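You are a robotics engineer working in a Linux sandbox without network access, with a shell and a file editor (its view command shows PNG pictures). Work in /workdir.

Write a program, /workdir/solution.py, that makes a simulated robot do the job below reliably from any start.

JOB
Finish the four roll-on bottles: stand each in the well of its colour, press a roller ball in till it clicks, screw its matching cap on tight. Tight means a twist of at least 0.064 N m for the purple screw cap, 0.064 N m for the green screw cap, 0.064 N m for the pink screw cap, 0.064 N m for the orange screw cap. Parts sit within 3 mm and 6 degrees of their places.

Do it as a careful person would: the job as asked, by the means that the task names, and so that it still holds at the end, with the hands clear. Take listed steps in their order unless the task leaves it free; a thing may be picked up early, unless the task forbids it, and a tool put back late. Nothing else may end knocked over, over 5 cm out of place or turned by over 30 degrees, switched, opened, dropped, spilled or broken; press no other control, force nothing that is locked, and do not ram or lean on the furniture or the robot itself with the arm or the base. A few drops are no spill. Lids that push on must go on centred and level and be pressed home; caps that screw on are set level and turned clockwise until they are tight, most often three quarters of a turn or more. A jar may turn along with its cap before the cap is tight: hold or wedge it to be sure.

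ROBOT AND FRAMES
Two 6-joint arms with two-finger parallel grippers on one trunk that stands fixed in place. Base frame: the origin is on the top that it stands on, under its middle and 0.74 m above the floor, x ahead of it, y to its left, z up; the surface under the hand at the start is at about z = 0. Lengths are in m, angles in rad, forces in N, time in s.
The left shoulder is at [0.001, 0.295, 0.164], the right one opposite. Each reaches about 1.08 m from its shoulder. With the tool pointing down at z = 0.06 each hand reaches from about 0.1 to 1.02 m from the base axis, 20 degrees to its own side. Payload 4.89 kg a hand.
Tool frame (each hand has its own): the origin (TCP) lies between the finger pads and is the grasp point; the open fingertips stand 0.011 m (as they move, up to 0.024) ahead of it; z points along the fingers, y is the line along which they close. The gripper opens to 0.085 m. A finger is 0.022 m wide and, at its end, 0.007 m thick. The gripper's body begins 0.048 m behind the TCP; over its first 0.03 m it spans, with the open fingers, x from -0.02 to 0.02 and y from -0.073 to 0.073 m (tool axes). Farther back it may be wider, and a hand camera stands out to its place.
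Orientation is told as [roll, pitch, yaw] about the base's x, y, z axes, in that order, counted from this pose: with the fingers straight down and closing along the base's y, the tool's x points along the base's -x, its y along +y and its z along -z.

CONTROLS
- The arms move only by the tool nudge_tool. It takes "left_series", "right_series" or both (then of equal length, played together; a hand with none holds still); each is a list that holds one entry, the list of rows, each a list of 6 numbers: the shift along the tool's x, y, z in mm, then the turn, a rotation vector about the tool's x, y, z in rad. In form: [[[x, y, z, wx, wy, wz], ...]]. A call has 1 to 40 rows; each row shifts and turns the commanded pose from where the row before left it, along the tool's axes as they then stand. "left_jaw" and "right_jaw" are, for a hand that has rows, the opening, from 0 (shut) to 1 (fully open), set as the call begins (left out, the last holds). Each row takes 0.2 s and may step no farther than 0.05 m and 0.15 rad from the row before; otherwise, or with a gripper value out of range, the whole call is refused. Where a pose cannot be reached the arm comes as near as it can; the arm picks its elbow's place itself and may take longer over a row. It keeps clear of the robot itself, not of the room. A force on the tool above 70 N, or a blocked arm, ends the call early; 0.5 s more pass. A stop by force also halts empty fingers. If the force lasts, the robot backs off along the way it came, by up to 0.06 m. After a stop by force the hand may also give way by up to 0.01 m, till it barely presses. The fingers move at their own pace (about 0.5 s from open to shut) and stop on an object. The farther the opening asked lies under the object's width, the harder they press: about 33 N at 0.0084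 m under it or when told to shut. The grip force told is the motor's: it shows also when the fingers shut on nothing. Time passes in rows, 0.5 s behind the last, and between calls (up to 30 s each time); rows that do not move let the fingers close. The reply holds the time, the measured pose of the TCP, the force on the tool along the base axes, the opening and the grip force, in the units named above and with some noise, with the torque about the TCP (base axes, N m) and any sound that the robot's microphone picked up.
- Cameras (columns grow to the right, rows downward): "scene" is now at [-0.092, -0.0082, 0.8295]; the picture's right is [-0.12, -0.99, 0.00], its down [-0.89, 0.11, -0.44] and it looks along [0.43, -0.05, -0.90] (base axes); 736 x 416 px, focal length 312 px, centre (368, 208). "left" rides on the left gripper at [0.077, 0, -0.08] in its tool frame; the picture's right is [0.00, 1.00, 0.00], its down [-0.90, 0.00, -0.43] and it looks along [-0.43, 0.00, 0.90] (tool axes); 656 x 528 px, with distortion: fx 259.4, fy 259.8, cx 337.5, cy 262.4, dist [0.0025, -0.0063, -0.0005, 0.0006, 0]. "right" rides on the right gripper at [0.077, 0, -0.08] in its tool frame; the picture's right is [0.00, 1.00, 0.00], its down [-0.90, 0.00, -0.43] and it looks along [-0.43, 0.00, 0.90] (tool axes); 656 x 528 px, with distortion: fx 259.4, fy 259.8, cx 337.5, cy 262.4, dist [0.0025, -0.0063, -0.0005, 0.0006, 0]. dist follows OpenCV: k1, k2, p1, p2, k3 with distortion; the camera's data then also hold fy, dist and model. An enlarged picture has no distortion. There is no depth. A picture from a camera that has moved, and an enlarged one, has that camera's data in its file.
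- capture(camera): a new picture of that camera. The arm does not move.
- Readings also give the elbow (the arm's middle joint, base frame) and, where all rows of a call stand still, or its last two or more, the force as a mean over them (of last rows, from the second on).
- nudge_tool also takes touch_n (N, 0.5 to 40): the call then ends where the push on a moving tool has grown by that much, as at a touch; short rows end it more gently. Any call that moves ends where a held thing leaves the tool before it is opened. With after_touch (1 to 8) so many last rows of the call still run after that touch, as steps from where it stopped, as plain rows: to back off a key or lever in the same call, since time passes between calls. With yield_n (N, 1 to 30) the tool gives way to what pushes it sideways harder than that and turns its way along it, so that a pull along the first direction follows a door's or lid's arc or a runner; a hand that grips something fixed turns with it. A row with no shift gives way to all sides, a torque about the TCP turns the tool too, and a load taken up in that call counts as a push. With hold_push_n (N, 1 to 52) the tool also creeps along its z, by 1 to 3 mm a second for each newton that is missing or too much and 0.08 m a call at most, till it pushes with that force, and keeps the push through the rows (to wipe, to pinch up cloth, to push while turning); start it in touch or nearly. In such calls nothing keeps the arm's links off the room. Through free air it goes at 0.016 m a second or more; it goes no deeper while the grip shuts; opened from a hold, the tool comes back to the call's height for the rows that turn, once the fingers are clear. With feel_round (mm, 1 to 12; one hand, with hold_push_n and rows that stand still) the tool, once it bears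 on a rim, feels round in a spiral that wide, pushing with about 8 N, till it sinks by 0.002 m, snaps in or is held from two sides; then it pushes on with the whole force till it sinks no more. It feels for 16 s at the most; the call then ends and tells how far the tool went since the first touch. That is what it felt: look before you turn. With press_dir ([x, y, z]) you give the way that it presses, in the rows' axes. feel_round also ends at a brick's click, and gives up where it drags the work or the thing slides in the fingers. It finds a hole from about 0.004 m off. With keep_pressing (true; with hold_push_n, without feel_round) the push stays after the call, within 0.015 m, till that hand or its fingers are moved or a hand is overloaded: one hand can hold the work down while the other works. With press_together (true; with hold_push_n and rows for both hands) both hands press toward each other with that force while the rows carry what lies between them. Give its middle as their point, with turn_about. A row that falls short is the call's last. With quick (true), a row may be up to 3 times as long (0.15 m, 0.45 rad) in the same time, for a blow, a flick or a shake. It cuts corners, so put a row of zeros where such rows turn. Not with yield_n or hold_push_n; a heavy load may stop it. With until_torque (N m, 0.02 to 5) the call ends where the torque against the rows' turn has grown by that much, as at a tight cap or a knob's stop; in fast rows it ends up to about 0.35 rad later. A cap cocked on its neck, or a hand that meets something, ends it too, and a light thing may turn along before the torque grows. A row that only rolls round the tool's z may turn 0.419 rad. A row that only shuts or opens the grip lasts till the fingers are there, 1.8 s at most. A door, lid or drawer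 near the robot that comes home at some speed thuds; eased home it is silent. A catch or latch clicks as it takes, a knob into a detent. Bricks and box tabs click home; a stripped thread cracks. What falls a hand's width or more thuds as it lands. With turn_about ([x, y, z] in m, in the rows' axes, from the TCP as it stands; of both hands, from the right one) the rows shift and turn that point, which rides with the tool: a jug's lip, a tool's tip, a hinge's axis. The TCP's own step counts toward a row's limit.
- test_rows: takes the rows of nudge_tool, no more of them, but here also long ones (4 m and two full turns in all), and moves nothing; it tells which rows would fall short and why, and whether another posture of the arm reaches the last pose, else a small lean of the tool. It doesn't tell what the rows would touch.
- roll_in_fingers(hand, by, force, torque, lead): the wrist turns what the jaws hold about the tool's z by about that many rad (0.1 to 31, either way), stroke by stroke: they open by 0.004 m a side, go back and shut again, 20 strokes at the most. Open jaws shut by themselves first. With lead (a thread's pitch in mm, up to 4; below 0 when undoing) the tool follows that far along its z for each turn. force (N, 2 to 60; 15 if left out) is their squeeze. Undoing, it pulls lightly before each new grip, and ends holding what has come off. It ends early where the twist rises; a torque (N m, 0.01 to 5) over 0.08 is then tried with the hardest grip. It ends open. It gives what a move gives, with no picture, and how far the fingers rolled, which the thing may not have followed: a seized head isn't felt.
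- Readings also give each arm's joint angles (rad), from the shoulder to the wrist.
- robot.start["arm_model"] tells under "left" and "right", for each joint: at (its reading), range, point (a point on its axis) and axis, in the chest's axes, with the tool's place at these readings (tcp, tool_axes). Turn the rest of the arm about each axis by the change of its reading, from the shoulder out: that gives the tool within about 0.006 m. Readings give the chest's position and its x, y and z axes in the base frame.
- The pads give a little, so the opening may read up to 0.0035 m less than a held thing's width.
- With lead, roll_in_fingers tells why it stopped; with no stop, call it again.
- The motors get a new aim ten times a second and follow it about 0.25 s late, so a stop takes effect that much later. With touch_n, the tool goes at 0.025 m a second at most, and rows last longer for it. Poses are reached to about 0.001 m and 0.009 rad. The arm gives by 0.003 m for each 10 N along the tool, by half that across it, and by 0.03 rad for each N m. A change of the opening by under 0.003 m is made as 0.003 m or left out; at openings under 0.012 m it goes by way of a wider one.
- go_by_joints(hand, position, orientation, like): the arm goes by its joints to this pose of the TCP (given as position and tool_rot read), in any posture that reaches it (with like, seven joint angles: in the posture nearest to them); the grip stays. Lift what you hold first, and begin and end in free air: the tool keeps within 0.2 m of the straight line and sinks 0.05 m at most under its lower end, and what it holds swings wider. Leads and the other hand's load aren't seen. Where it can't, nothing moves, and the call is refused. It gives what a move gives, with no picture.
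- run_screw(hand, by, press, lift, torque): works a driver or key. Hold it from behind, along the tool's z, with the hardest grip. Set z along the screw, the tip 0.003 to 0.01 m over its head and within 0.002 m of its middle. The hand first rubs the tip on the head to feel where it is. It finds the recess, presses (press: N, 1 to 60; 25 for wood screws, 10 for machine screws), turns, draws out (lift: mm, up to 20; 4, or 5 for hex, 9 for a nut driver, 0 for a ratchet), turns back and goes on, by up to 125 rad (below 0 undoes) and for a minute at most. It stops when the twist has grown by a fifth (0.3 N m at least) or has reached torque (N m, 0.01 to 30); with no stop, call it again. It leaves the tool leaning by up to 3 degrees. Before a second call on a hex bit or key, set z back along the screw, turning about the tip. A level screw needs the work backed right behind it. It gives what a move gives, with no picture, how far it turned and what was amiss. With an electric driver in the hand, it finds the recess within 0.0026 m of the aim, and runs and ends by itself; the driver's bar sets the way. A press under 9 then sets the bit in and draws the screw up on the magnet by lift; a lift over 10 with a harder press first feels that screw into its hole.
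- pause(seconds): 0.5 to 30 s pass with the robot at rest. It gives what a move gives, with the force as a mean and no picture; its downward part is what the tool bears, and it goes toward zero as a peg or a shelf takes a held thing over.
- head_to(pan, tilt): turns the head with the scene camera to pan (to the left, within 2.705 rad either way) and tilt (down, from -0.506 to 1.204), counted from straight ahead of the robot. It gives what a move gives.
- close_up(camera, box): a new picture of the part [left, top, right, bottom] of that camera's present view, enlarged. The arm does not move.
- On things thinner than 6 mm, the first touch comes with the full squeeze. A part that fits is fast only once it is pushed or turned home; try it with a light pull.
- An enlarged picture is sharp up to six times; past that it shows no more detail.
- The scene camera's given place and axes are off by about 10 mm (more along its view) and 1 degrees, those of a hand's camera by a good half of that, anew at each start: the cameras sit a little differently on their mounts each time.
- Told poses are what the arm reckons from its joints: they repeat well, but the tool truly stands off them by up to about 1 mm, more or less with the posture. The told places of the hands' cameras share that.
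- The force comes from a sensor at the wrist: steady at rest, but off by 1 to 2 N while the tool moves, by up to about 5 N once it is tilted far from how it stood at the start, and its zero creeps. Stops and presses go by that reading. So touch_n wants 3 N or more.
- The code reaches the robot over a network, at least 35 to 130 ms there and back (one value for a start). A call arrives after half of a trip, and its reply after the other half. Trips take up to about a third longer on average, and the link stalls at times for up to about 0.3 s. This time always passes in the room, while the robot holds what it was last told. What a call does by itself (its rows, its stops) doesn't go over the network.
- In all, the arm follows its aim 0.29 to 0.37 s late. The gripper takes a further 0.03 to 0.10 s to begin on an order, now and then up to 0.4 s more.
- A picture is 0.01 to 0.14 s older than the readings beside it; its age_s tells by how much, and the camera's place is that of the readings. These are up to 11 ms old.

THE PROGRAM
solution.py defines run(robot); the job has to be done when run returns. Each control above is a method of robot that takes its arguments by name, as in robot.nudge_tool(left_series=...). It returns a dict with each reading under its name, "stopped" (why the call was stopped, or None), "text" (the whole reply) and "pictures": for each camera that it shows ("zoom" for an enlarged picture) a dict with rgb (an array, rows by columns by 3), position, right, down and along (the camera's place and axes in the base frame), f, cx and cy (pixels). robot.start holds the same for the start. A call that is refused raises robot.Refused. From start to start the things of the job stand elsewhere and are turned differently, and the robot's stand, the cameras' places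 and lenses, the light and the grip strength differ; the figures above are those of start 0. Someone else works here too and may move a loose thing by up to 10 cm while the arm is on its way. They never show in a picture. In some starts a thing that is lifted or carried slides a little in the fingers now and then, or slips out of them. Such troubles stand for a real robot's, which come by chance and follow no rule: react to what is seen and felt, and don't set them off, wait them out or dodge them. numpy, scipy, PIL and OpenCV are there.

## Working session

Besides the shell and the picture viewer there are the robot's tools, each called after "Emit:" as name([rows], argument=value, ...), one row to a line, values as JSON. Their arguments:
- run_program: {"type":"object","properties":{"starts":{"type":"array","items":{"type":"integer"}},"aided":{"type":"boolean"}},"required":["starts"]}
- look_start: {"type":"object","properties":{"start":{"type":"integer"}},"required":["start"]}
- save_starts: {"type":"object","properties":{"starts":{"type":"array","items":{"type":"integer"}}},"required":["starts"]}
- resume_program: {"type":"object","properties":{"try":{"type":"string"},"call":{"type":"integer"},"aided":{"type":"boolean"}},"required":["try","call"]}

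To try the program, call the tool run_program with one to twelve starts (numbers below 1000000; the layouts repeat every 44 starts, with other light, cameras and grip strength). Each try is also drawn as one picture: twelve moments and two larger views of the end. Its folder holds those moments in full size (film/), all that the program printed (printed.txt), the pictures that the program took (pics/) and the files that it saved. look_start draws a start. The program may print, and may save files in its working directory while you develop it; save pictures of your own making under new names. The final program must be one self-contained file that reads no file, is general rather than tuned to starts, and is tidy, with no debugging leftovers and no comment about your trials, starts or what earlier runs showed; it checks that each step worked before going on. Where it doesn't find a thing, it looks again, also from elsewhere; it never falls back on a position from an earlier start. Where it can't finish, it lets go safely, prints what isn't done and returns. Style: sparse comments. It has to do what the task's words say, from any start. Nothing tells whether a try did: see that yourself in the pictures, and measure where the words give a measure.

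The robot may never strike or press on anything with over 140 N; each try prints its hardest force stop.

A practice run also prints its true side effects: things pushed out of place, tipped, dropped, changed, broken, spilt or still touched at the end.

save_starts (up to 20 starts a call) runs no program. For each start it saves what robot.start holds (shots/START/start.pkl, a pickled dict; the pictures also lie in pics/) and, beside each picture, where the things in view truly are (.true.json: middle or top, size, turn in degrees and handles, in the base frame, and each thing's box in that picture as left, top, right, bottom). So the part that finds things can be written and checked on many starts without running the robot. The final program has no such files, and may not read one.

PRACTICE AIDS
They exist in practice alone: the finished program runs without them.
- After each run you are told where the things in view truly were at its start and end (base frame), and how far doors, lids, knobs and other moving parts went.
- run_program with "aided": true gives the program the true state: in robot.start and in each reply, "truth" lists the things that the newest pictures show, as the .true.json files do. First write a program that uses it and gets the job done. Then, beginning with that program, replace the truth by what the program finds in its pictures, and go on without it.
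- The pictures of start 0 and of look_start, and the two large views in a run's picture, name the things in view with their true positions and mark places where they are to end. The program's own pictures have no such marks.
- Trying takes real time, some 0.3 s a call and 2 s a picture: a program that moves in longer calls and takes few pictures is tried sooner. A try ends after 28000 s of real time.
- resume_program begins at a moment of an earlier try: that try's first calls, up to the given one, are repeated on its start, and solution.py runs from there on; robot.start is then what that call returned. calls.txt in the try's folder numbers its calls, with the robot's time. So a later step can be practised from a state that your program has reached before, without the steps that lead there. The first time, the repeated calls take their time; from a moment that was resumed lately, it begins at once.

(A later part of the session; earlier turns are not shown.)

Emit:
run_program(starts=[4,6,7,8,13,14,15,16,17,18,19,20], aided=true)

```text
start 4: the program ran to its end; ended at 1656 s after 1401 calls; force stops 0; side effects: none; picture: runs/024_start4/film.png
truly, at the start (base frame, m): lavender oil bottle middle [0.377, 0.094, 0.048], turned -35.0 degrees; mint oil bottle middle [0.172, 0.21, 0.048], turned -1.0 degrees; rose oil bottle middle [0.377, 0.146, 0.048], turned -142.0 degrees; orange oil bottle middle [0.428, 0.241, 0.048], turned -52.0 degrees; roller ball middle [0.328, -0.149, 0.031], turned -97.0 degrees; purple screw cap middle [0.143, -0.222, 0.024], turned -106.0 degrees; roller ball middle [0.323, -0.193, 0.031], turned -97.0 degrees; green screw cap middle [0.168, 0.13, 0.024], turned 40.0 degrees; roller ball middle [0.317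, -0.238, 0.031], turned -97.0 degrees; pink screw cap middle [0.278, -0.23, 0.024], turned 76.0 degrees; roll-on bottle leaflet middle [0.55, -0.027, 0.133], turned -95.0 degrees; capping block middle [0.259, 0.029, 0.03], turned -97.0 degrees; grey work board middle [0.279, 0.026, 0.014], turned -97.0 degrees
truly, at the end (base frame, m): lavender oil bottle middle [0.269, 0.112, 0.06], turned -7.0 degrees; mint oil bottle middle [0.263, 0.056, 0.06], turned -10.0 degrees; rose oil bottle middle [0.256, 0.001, 0.06], turned 170.0 degrees; orange oil bottle middle [0.249, -0.055, 0.06], turned -100.0 degrees; roller ball middle [0.269, 0.112, 0.098], turned -46.0 degrees; purple screw cap middle [0.191, -0.176, 0.024], turned 120.0 degrees; roller ball middle [0.263, 0.056, 0.098], turned -47.0 degrees; green screw cap middle [0.263, 0.056, 0.098], turned -101.0 degrees; roller ball middle [0.256, 0.001, 0.098], turned -27.0 degrees; pink screw cap middle [0.256, 0.001, 0.098], turned -33.0 degrees; orange screw cap middle [0.249, -0.055, 0.098], turned 69.0 degrees; capping block middle [0.26, 0.029, 0.03], turned -97.0 degrees; grey work board middle [0.279, 0.026, 0.014], turned -97.0 degrees; roll-on bottle leaflet middle [0.55, -0.027, 0.133], turned -95.0 degrees
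176s #160 roller ball: stopped in row 4 (right hand): the held thing left the tool; the commanded pose is now the measured one
204s #206 roller ball: it is no longer where it was
319s #336 roller ball: it is no longer where it was
422s #448 roller ball: it is no longer where it was
529s #565 roller ball: it is no longer where it was
639s #678 roller ball: the fingers did not close round it
667s #700 roller ball: it did not click
1656s #1401 Not done: the purple bottle does not have its cap on tight.
aborted
t 1656.0 calls 1401 real 3910

start 6: the program ran to its end; ended at 1187 s after 892 calls; force stops 0; side effects: none; picture: runs/024_start6/film.png
truly, at the start (base frame, m): lavender oil bottle middle [0.175, -0.069, 0.048], turned -1.0 degrees; mint oil bottle middle [0.341, 0.132, 0.048], turned -165.0 degrees; rose oil bottle middle [0.362, 0.206, 0.048], turned 26.0 degrees; orange oil bottle middle [0.418, 0.343, 0.013], turned 80.0 degrees; roller ball middle [0.354, -0.23, 0.031], turned -99.0 degrees; purple screw cap middle [0.216, -0.237, 0.024], turned 130.0 degrees; roller ball middle [0.348, -0.274, 0.031], turned -99.0 degrees; green screw cap middle [0.421, 0.071, 0.024], turned -55.0 degrees; roller ball middle [0.341, -0.319, 0.031], turned -99.0 degrees; pink screw cap middle [0.21, 0.015, 0.024], turned -112.0 degrees; roller ball middle [0.334, -0.363, 0.031], turned -99.0 degrees; orange screw cap middle [0.423, -0.373, 0.016], turned 12.0 degrees; roll-on bottle leaflet middle [0.599, 0.004, 0.133], turned -97.0 degrees; grey work board middle [0.31, -0.054, 0.014], turned -99.0 degrees; capping block middle [0.29, -0.051, 0.03], turned -99.0 degrees
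truly, at the end (base frame, m): lavender oil bottle middle [0.303, 0.032, 0.06], turned -11.0 degrees; mint oil bottle middle [0.294, -0.023, 0.06], turned 169.0 degrees; rose oil bottle middle [0.286, -0.079, 0.06], turned -11.0 degrees; orange oil bottle middle [0.277, -0.134, 0.06], turned -9.0 degrees; purple screw cap middle [0.303, 0.032, 0.098], turned 70.0 degrees; green screw cap middle [0.294, -0.023, 0.098], turned -156.0 degrees; pink screw cap middle [0.286, -0.079, 0.098], turned -172.0 degrees; roller ball middle [0.277, -0.134, 0.098], turned 14.0 degrees; orange screw cap middle [0.241, -0.287, 0.024], turned 90.0 degrees; capping block middle [0.29, -0.051, 0.03], turned -99.0 degrees; grey work board middle [0.31, -0.054, 0.014], turned -99.0 degrees
216s #184 roller ball: stopped in row 5 (left hand): the held thing left the tool; the commanded pose is now the measured one
252s #213 roller ball: it did not click
1187s #892 Not done: the orange bottle does not have its cap on tight.
t 1187.0 calls 892 real 2337

start 7: the program ran to its end; ended at 621 s after 433 calls; force stops 0; side effects: none; picture: runs/024_start7/film.png
truly, at the start (base frame, m): lavender oil bottle middle [0.237, 0.338, 0.048], turned 90.0 degrees; mint oil bottle middle [0.214, 0.199, 0.048], turned 61.0 degrees; rose oil bottle middle [0.421, 0.332, 0.048], turned 79.0 degrees; orange oil bottle middle [0.456, 0.114, 0.048], turned -114.0 degrees; roller ball middle [0.417, -0.169, 0.031], turned -89.0 degrees; purple screw cap middle [0.452, -0.109, 0.024], turned 153.0 degrees; roller ball middle [0.418, -0.214, 0.031], turned -89.0 degrees; green screw cap middle [0.344, -0.342, 0.024], turned -2.0 degrees; roller ball middle [0.419, -0.259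, 0.031], turned -89.0 degrees; pink screw cap middle [0.247, 0.079, 0.024], turned 136.0 degrees; roller ball middle [0.419, -0.304, 0.031], turned -89.0 degrees; orange screw cap middle [0.468, -0.169, 0.024], turned -148.0 degrees; roll-on bottle leaflet middle [0.596, 0.038, 0.133], turned -89.0 degrees; capping block middle [0.324, -0.003, 0.03], turned -89.0 degrees; grey work board middle [0.344, -0.002, 0.014], turned -89.0 degrees
truly, at the end (base frame, m): lavender oil bottle middle [0.323, 0.081, 0.06], turned 88.0 degrees; mint oil bottle middle [0.324, 0.025, 0.06], turned 88.0 degrees; rose oil bottle middle [0.325, -0.031, 0.06], turned 88.0 degrees; orange oil bottle middle [0.326, -0.087, 0.06], turned -92.0 degrees; purple screw cap middle [0.323, 0.081, 0.098], turned 173.0 degrees; green screw cap middle [0.324, 0.025, 0.098], turned 66.0 degrees; pink screw cap middle [0.325, -0.031, 0.098], turned 179.0 degrees; roller ball middle [0.326, -0.087, 0.098], turned -95.0 degrees; orange screw cap middle [0.326, -0.087, 0.098], turned -56.0 degrees; capping block middle [0.324, -0.003, 0.03], turned -89.0 degrees; grey work board middle [0.344, -0.003, 0.014], turned -89.0 degrees; roll-on bottle leaflet middle [0.596, 0.038, 0.133], turned -89.0 degrees
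t 621.0 calls 433 real 1313

start 8: the program ran to its end; ended at 612 s after 424 calls; force stops 0; side effects: none; picture: runs/024_start8/film.png
truly, at the start (base frame, m): lavender oil bottle middle [0.274, 0.125, 0.048], turned -113.0 degrees; mint oil bottle middle [0.314, 0.196, 0.048], turned -150.0 degrees; rose oil bottle middle [0.266, 0.213, 0.048], turned 89.0 degrees; orange oil bottle middle [0.131, 0.007, 0.048], turned -178.0 degrees; roller ball middle [0.349, -0.154, 0.031], turned -76.0 degrees; purple screw cap middle [0.053, -0.078, 0.012], turned 50.0 degrees; roller ball middle [0.361, -0.198, 0.031], turned -76.0 degrees; green screw cap middle [0.439, -0.252, 0.024], turned 94.0 degrees; roller ball middle [0.372, -0.242, 0.031], turned -76.0 degrees; pink screw cap middle [0.144, -0.113, 0.024], turned 98.0 degrees; roller ball middle [0.383, -0.285, 0.031], turned -76.0 degrees; orange screw cap middle [0.286, 0.022, 0.024], turned -78.0 degrees; roll-on bottle leaflet middle [0.52, -0.022, 0.133], turned -77.0 degrees
truly, at the end (base frame, m): lavender oil bottle middle [0.2, 0.067, 0.06], turned -168.0 degrees; mint oil bottle middle [0.214, 0.013, 0.06], turned -168.0 degrees; rose oil bottle middle [0.228, -0.042, 0.06], turned 102.0 degrees; orange oil bottle middle [0.242, -0.096, 0.06], turned -168.0 degrees; roller ball middle [0.2, 0.067, 0.098], turned -64.0 degrees; purple screw cap middle [0.2, 0.067, 0.098], turned 0.0 degrees; roller ball middle [0.214, 0.013, 0.098], turned -64.0 degrees; green screw cap middle [0.214, 0.013, 0.098], turned -17.0 degrees; roller ball middle [0.228, -0.042, 0.098], turned -65.0 degrees; pink screw cap middle [0.228, -0.042, 0.098], turned 57.0 degrees; roller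 ball middle [0.242, -0.096, 0.098], turned -64.0 degrees; orange screw cap middle [0.242, -0.096, 0.098], turned -102.0 degrees; capping block middle [0.221, -0.015, 0.03], turned -76.0 degrees; grey work board middle [0.24, -0.01, 0.014], turned -76.0 degrees; roll-on bottle leaflet middle [0.52, -0.022, 0.133], turned -77.0 degrees
78s #77 green bottle: it did not go into its seat
t 611.6 calls 424 real 1306

start 13: the program ran to its end; ended at 636 s after 435 calls; force stops 0; side effects: none; picture: runs/024_start13/film.png
truly, at the start (base frame, m): lavender oil bottle middle [0.312, 0.196, 0.048], turned -166.0 degrees; mint oil bottle middle [0.481, 0.19, 0.048], turned 13.0 degrees; rose oil bottle middle [0.369, 0.159, 0.048], turned -31.0 degrees; orange oil bottle middle [0.301, 0.391, 0.013], turned 158.0 degrees; purple screw cap middle [0.263, -0.345, 0.024], turned 148.0 degrees; roller ball middle [0.366, -0.24, 0.031], turned -99.0 degrees; green screw cap middle [0.247, 0.052, 0.024], turned 134.0 degrees; roller ball middle [0.359, -0.284, 0.031], turned -99.0 degrees; pink screw cap middle [0.398, -0.161, 0.024], turned -139.0 degrees; roller ball middle [0.352, -0.329, 0.031], turned -99.0 degrees; orange screw cap middle [0.305, -0.203, 0.024], turned -163.0 degrees; roll-on bottle leaflet middle [0.571, -0.175, 0.133], turned -97.0 degrees
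truly, at the end (base frame, m): lavender oil bottle middle [0.324, 0.067, 0.06], turned 168.0 degrees; mint oil bottle middle [0.315, 0.012, 0.06], turned -12.0 degrees; rose oil bottle middle [0.306, -0.044, 0.06], turned -12.0 degrees; orange oil bottle middle [0.297, -0.099, 0.06], turned 78.0 degrees; purple screw cap middle [0.324, 0.067, 0.098], turned -52.0 degrees; green screw cap middle [0.315, 0.012, 0.098], turned -166.0 degrees; pink screw cap middle [0.306, -0.044, 0.098], turned 33.0 degrees; roller ball middle [0.297, -0.099, 0.098], turned -53.0 degrees; orange screw cap middle [0.297, -0.099, 0.098], turned 136.0 degrees; capping block middle [0.311, -0.016, 0.03], turned -99.0 degrees; grey work board middle [0.33, -0.019, 0.014], turned -99.0 degrees; roll-on bottle leaflet middle [0.571, -0.175, 0.133], turned -97.0 degrees
t 635.9 calls 435 real 1373

start 14: the program ran to its end; ended at 610 s after 417 calls; force stops 0; side effects: none; picture: runs/024_start14/film.png
truly, at the start (base frame, m): lavender oil bottle middle [0.369, 0.33, 0.048], turned -59.0 degrees; mint oil bottle middle [0.149, -0.015, 0.048], turned 6.0 degrees; rose oil bottle middle [0.41, 0.089, 0.048], turned -9.0 degrees; orange oil bottle middle [0.396, -0.104, 0.048], turned 32.0 degrees; roller ball middle [0.344, -0.182, 0.031], turned -92.0 degrees; purple screw cap middle [0.197, -0.248, 0.024], turned 114.0 degrees; roller ball middle [0.343, -0.227, 0.031], turned -92.0 degrees; green screw cap middle [0.163, -0.148, 0.024], turned 63.0 degrees; roller ball middle [0.341, -0.272, 0.031], turned -92.0 degrees; pink screw cap middle [0.212, -0.346, 0.024], turned 163.0 degrees; roller ball middle [0.339, -0.317, 0.031], turned -92.0 degrees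; orange screw cap middle [0.39, -0.054, 0.024], turned 69.0 degrees; roll-on bottle leaflet middle [0.552, 0.05, 0.133], turned -94.0 degrees; capping block middle [0.26, -0.011, 0.03], turned -92.0 degrees; grey work board middle [0.28, -0.012, 0.014], turned -92.0 degrees
truly, at the end (base frame, m): lavender oil bottle middle [0.263, 0.073, 0.06], turned -95.0 degrees; mint oil bottle middle [0.261, 0.017, 0.06], turned -5.0 degrees; rose oil bottle middle [0.259, -0.039, 0.06], turned -5.0 degrees; orange oil bottle middle [0.257, -0.095, 0.06], turned -5.0 degrees; roller ball middle [0.263, 0.073, 0.098], turned -38.0 degrees; purple screw cap middle [0.263, 0.073, 0.098], turned 33.0 degrees; green screw cap middle [0.261, 0.017, 0.098], turned -136.0 degrees; pink screw cap middle [0.259, -0.039, 0.098], turned -58.0 degrees; roller ball middle [0.257, -0.095, 0.098], turned -65.0 degrees; orange screw cap middle [0.257, -0.095, 0.098], turned 18.0 degrees; capping block middle [0.26, -0.011, 0.03], turned -92.0 degrees; grey work board middle [0.28, -0.012, 0.014], turned -92.0 degrees; roll-on bottle leaflet middle [0.552, 0.05, 0.133], turned -94.0 degrees
t 610.0 calls 417 real 1300

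start 15: the program ran to its end; ended at 704 s after 474 calls; force stops 0; side effects: none; picture: runs/024_start15/film.png
truly, at the start (base frame, m): lavender oil bottle middle [0.101, 0.095, 0.013], turned 113.0 degrees; mint oil bottle middle [0.433, 0.081, 0.048], turned 74.0 degrees; rose oil bottle middle [0.357, 0.213, 0.048], turned -163.0 degrees; orange oil bottle middle [0.213, 0.212, 0.048], turned 92.0 degrees; roller ball middle [0.431, -0.151, 0.031], turned -77.0 degrees; purple screw cap middle [0.403, -0.055, 0.024], turned -148.0 degrees; roller ball middle [0.44, -0.195, 0.031], turned -77.0 degrees; green screw cap middle [0.163, -0.378, 0.012], turned -152.0 degrees; roller ball middle [0.45, -0.239, 0.031], turned -77.0 degrees; pink screw cap middle [0.488, -0.126, 0.024], turned 102.0 degrees; roller ball middle [0.46, -0.283, 0.031], turned -77.0 degrees; orange screw cap middle [0.567, -0.162, 0.012], turned 90.0 degrees; roll-on bottle leaflet middle [0.57, 0.089, 0.133], turned -78.0 degrees; capping block middle [0.306, -0.007, 0.03], turned -77.0 degrees; grey work board middle [0.326, -0.003, 0.014], turned -77.0 degrees
truly, at the end (base frame, m): lavender oil bottle middle [0.288, 0.075, 0.06], turned -80.0 degrees; mint oil bottle middle [0.3, 0.02, 0.06], turned 10.0 degrees; rose oil bottle middle [0.313, -0.034, 0.06], turned -170.0 degrees; orange oil bottle middle [0.325, -0.089, 0.06], turned 100.0 degrees; roller ball middle [0.288, 0.075, 0.098], turned -38.0 degrees; purple screw cap middle [0.288, 0.075, 0.098], turned -178.0 degrees; green screw cap middle [0.3, 0.02, 0.098], turned -51.0 degrees; pink screw cap middle [0.313, -0.034, 0.098], turned 164.0 degrees; roller ball middle [0.325, -0.089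, 0.098], turned -68.0 degrees; orange screw cap middle [0.325, -0.089, 0.098], turned 129.0 degrees; capping block middle [0.306, -0.007, 0.03], turned -77.0 degrees; grey work board middle [0.326, -0.003, 0.014], turned -77.0 degrees; roll-on bottle leaflet middle [0.57, 0.089, 0.133], turned -78.0 degrees
422s #308 green cap: it is no longer where it was
t 704.1 calls 474 real 1427

start 16: the program ran to its end; ended at 767 s after 505 calls; force stops 0; side effects: none; picture: runs/024_start16/film.png
truly, at the start (base frame, m): lavender oil bottle middle [0.4, 0.198, 0.048], turned 75.0 degrees; mint oil bottle middle [0.397, -0.016, 0.048], turned 132.0 degrees; rose oil bottle middle [0.344, 0.292, 0.048], turned -8.0 degrees; orange oil bottle middle [0.114, 0.162, 0.013], turned -67.0 degrees; roller ball middle [0.373, -0.196, 0.031], turned -91.0 degrees; purple screw cap middle [0.175, -0.24, 0.024], turned 163.0 degrees; roller ball middle [0.372, -0.241, 0.031], turned -91.0 degrees; green screw cap middle [0.42, -0.076, 0.024], turned -127.0 degrees; roller ball middle [0.37, -0.286, 0.031], turned -91.0 degrees; roller ball middle [0.369, -0.331, 0.031], turned -91.0 degrees; orange screw cap middle [0.041, -0.112, 0.012], turned 13.0 degrees; roll-on bottle leaflet middle [0.561, -0.052, 0.133], turned -90.0 degrees; capping block middle [0.287, -0.026, 0.03], turned -91.0 degrees; grey work board middle [0.307, -0.026, 0.014], turned -91.0 degrees
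truly, at the end (base frame, m): lavender oil bottle middle [0.289, 0.058, 0.06], turned 86.0 degrees; mint oil bottle middle [0.288, 0.002, 0.06], turned 86.0 degrees; rose oil bottle middle [0.287, -0.054, 0.06], turned -94.0 degrees; orange oil bottle middle [0.285, -0.11, 0.06], turned -94.0 degrees; roller ball middle [0.289, 0.058, 0.098], turned -36.0 degrees; purple screw cap middle [0.289, 0.058, 0.098], turned -64.0 degrees; roller ball middle [0.288, 0.002, 0.098], turned -66.0 degrees; green screw cap middle [0.288, 0.002, 0.098], turned -68.0 degrees; pink screw cap middle [0.287, -0.054, 0.098], turned -21.0 degrees; roller ball middle [0.285, -0.11, 0.098], turned -65.0 degrees; orange screw cap middle [0.285, -0.11, 0.098], turned -131.0 degrees; capping block middle [0.287, -0.026, 0.03], turned -91.0 degrees; grey work board middle [0.307, -0.026, 0.014], turned -91.0 degrees; roll-on bottle leaflet middle [0.561, -0.052, 0.133], turned -90.0 degrees
539s #368 pink cap: stopped in row 5 (left hand): the held thing left the tool; the commanded pose is now the measured one
701s #465 orange cap: the right arm fell short of its goal
t 767.3 calls 505 real 1644

start 17: the program ran to its end; ended at 601 s after 427 calls; force stops 0; side effects: none; picture: runs/024_start17/film.png
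truly, at the start (base frame, m): lavender oil bottle middle [0.171, 0.038, 0.048], turned -55.0 degrees; mint oil bottle middle [0.24, 0.22, 0.048], turned 100.0 degrees; rose oil bottle middle [0.268, 0.329, 0.048], turned 33.0 degrees; orange oil bottle middle [0.31, 0.16, 0.048], turned 137.0 degrees; roller ball middle [0.371, -0.145, 0.031], turned -80.0 degrees; purple screw cap middle [0.345, -0.002, 0.024], turned 94.0 degrees; roller ball middle [0.378, -0.189, 0.031], turned -80.0 degrees; green screw cap middle [0.255, -0.335, 0.024], turned -10.0 degrees; roller ball middle [0.386, -0.234, 0.031], turned -80.0 degrees; pink screw cap middle [0.206, -0.148, 0.024], turned -155.0 degrees; roller ball middle [0.394, -0.278, 0.031], turned -80.0 degrees; orange screw cap middle [0.387, -0.104, 0.024], turned -101.0 degrees; roll-on bottle leaflet middle [0.531, 0.058, 0.133], turned -79.0 degrees; capping block middle [0.253, 0.005, 0.03], turned -80.0 degrees; grey work board middle [0.273, 0.008, 0.014], turned -80.0 degrees
truly, at the end (base frame, m): lavender oil bottle middle [0.239, 0.087, 0.06], turned -83.0 degrees; mint oil bottle middle [0.248, 0.032, 0.06], turned 97.0 degrees; rose oil bottle middle [0.258, -0.023, 0.06], turned 7.0 degrees; orange oil bottle middle [0.268, -0.078, 0.06], turned 97.0 degrees; roller ball middle [0.239, 0.087, 0.098], turned -71.0 degrees; purple screw cap middle [0.239, 0.087, 0.098], turned -65.0 degrees; roller ball middle [0.248, 0.032, 0.098], turned -72.0 degrees; green screw cap middle [0.248, 0.032, 0.098], turned -6.0 degrees; roller ball middle [0.258, -0.023, 0.098], turned -74.0 degrees; pink screw cap middle [0.258, -0.023, 0.098], turned -178.0 degrees; roller ball middle [0.268, -0.078, 0.098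], turned -76.0 degrees; orange screw cap middle [0.268, -0.078, 0.098], turned -21.0 degrees; capping block middle [0.253, 0.005, 0.03], turned -80.0 degrees; grey work board middle [0.273, 0.008, 0.014], turned -80.0 degrees; roll-on bottle leaflet middle [0.531, 0.058, 0.133], turned -79.0 degrees
t 600.6 calls 427 real 1317

start 18: the program ran to its end; ended at 724 s after 500 calls; force stops 0; side effects: none; picture: runs/024_start18/film.png
truly, at the start (base frame, m): lavender oil bottle middle [0.358, 0.107, 0.048], turned -129.0 degrees; mint oil bottle middle [0.39, 0.257, 0.048], turned 91.0 degrees; rose oil bottle middle [0.43, 0.107, 0.048], turned -121.0 degrees; orange oil bottle middle [0.29, 0.107, 0.048], turned -136.0 degrees; roller ball middle [0.406, -0.229, 0.031], turned -87.0 degrees; purple screw cap middle [0.405, -0.087, 0.024], turned 149.0 degrees; roller ball middle [0.408, -0.274, 0.031], turned -87.0 degrees; green screw cap middle [0.245, -0.296, 0.024], turned 0.0 degrees; roller ball middle [0.41, -0.319, 0.031], turned -87.0 degrees; pink screw cap middle [0.279, -0.409, 0.024], turned 165.0 degrees; roller ball middle [0.413, -0.364, 0.031], turned -87.0 degrees; orange screw cap middle [0.526, -0.321, 0.012], turned 170.0 degrees; roll-on bottle leaflet middle [0.591, -0.038, 0.133], turned -86.0 degrees; capping block middle [0.307, -0.067, 0.03], turned -87.0 degrees; grey work board middle [0.327, -0.066, 0.014], turned -87.0 degrees
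truly, at the end (base frame, m): lavender oil bottle middle [0.302, 0.017, 0.06], turned -180.0 degrees; mint oil bottle middle [0.305, -0.039, 0.06], turned 0.0 degrees; rose oil bottle middle [0.308, -0.095, 0.06], turned -180.0 degrees; orange oil bottle middle [0.311, -0.151, 0.06], turned -179.0 degrees; purple screw cap middle [0.302, 0.017, 0.098], turned 7.0 degrees; green screw cap middle [0.305, -0.039, 0.098], turned 20.0 degrees; pink screw cap middle [0.308, -0.095, 0.098], turned -98.0 degrees; roller ball middle [0.311, -0.151, 0.098], turned -59.0 degrees; orange screw cap middle [0.311, -0.151, 0.098], turned -7.0 degrees; capping block middle [0.307, -0.067, 0.03], turned -87.0 degrees; grey work board middle [0.327, -0.066, 0.014], turned -87.0 degrees; roll-on bottle leaflet middle [0.591, -0.038, 0.133], turned -86.0 degrees
60s #63 purple bottle: it did not go into its seat
86s #81 purple bottle: it did not go into its seat
t 723.5 calls 500 real 1456

start 19: the program ran to its end; ended at 588 s after 414 calls; force stops 0; side effects: none; picture: runs/024_start19/film.png
truly, at the start (base frame, m): lavender oil bottle middle [0.219, 0.307, 0.048], turned -33.0 degrees; mint oil bottle middle [0.215, 0.045, 0.048], turned 106.0 degrees; rose oil bottle middle [0.245, 0.126, 0.048], turned -128.0 degrees; orange oil bottle middle [0.263, 0.187, 0.048], turned 1.0 degrees; roller ball middle [0.429, -0.199, 0.031], turned -88.0 degrees; purple screw cap middle [0.253, -0.29, 0.024], turned 2.0 degrees; roller ball middle [0.43, -0.244, 0.031], turned -88.0 degrees; green screw cap middle [0.564, -0.375, 0.012], turned 167.0 degrees; roller ball middle [0.432, -0.289, 0.031], turned -88.0 degrees; pink screw cap middle [0.354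, -0.289, 0.024], turned -89.0 degrees; roller ball middle [0.434, -0.334, 0.031], turned -88.0 degrees; orange screw cap middle [0.319, -0.211, 0.024], turned -87.0 degrees; roll-on bottle leaflet middle [0.613, 0.009, 0.133], turned -89.0 degrees; capping block middle [0.332, -0.035, 0.03], turned -88.0 degrees; grey work board middle [0.352, -0.034, 0.014], turned -88.0 degrees
truly, at the end (base frame, m): lavender oil bottle middle [0.33, 0.049, 0.06], turned -91.0 degrees; mint oil bottle middle [0.332, -0.007, 0.06], turned 89.0 degrees; rose oil bottle middle [0.334, -0.063, 0.06], turned 179.0 degrees; orange oil bottle middle [0.336, -0.119, 0.06], turned -1.0 degrees; roller ball middle [0.33, 0.049, 0.098], turned -83.0 degrees; purple screw cap middle [0.33, 0.049, 0.098], turned -59.0 degrees; roller ball middle [0.332, -0.007, 0.098], turned -82.0 degrees; green screw cap middle [0.332, -0.007, 0.098], turned 40.0 degrees; roller ball middle [0.334, -0.063, 0.098], turned -87.0 degrees; pink screw cap middle [0.334, -0.063, 0.098], turned -145.0 degrees; roller ball middle [0.336, -0.119, 0.098], turned -83.0 degrees; orange screw cap middle [0.336, -0.119, 0.098], turned -26.0 degrees; capping block middle [0.333, -0.035, 0.03], turned -88.0 degrees; grey work board middle [0.353, -0.034, 0.014], turned -88.0 degrees; roll-on bottle leaflet middle [0.613, 0.009, 0.133], turned -89.0 degrees
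t 588.4 calls 414 real 1255

start 20: the program ran to its end; ended at 553 s after 381 calls; force stops 0; side effects: none; picture: runs/024_start20/film.png
truly, at the start (base frame, m): lavender oil bottle middle [0.465, -0.02, 0.048], turned -34.0 degrees; mint oil bottle middle [0.35, 0.308, 0.048], turned 125.0 degrees; rose oil bottle middle [0.448, 0.044, 0.048], turned -3.0 degrees; orange oil bottle middle [0.363, 0.188, 0.048], turned 162.0 degrees; roller ball middle [0.433, -0.177, 0.031], turned -81.0 degrees; purple screw cap middle [0.367, -0.251, 0.024], turned -21.0 degrees; roller ball middle [0.44, -0.221, 0.031], turned -81.0 degrees; green screw cap middle [0.471, -0.086, 0.024], turned 121.0 degrees; roller ball middle [0.447, -0.266, 0.031], turned -81.0 degrees; pink screw cap middle [0.404, -0.341, 0.024], turned 113.0 degrees; roller ball middle [0.455, -0.31, 0.031], turned -81.0 degrees; orange screw cap middle [0.422, -0.058, 0.024], turned 96.0 degrees; roll-on bottle leaflet middle [0.576, 0.134, 0.133], turned -82.0 degrees; capping block middle [0.318, -0.026, 0.03], turned -81.0 degrees; grey work board middle [0.338, -0.023, 0.014], turned -81.0 degrees
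truly, at the end (base frame, m): lavender oil bottle middle [0.305, 0.057, 0.06], turned 6.0 degrees; mint oil bottle middle [0.314, 0.002, 0.06], turned 96.0 degrees; rose oil bottle middle [0.323, -0.053, 0.06], turned 6.0 degrees; orange oil bottle middle [0.332, -0.109, 0.06], turned 96.0 degrees; roller ball middle [0.305, 0.057, 0.098], turned -72.0 degrees; purple screw cap middle [0.305, 0.057, 0.098], turned 165.0 degrees; roller ball middle [0.314, 0.002, 0.098], turned -71.0 degrees; green screw cap middle [0.314, 0.002, 0.098], turned 72.0 degrees; roller ball middle [0.323, -0.053, 0.098], turned -71.0 degrees; pink screw cap middle [0.323, -0.053, 0.098], turned 164.0 degrees; roller ball middle [0.332, -0.109, 0.098], turned -76.0 degrees; orange screw cap middle [0.332, -0.109, 0.098], turned 42.0 degrees; capping block middle [0.318, -0.026, 0.03], turned -81.0 degrees; grey work board middle [0.338, -0.022, 0.014], turned -81.0 degrees; roll-on bottle leaflet middle [0.576, 0.134, 0.133], turned -82.0 degrees
t 553.2 calls 381 real 1204
```

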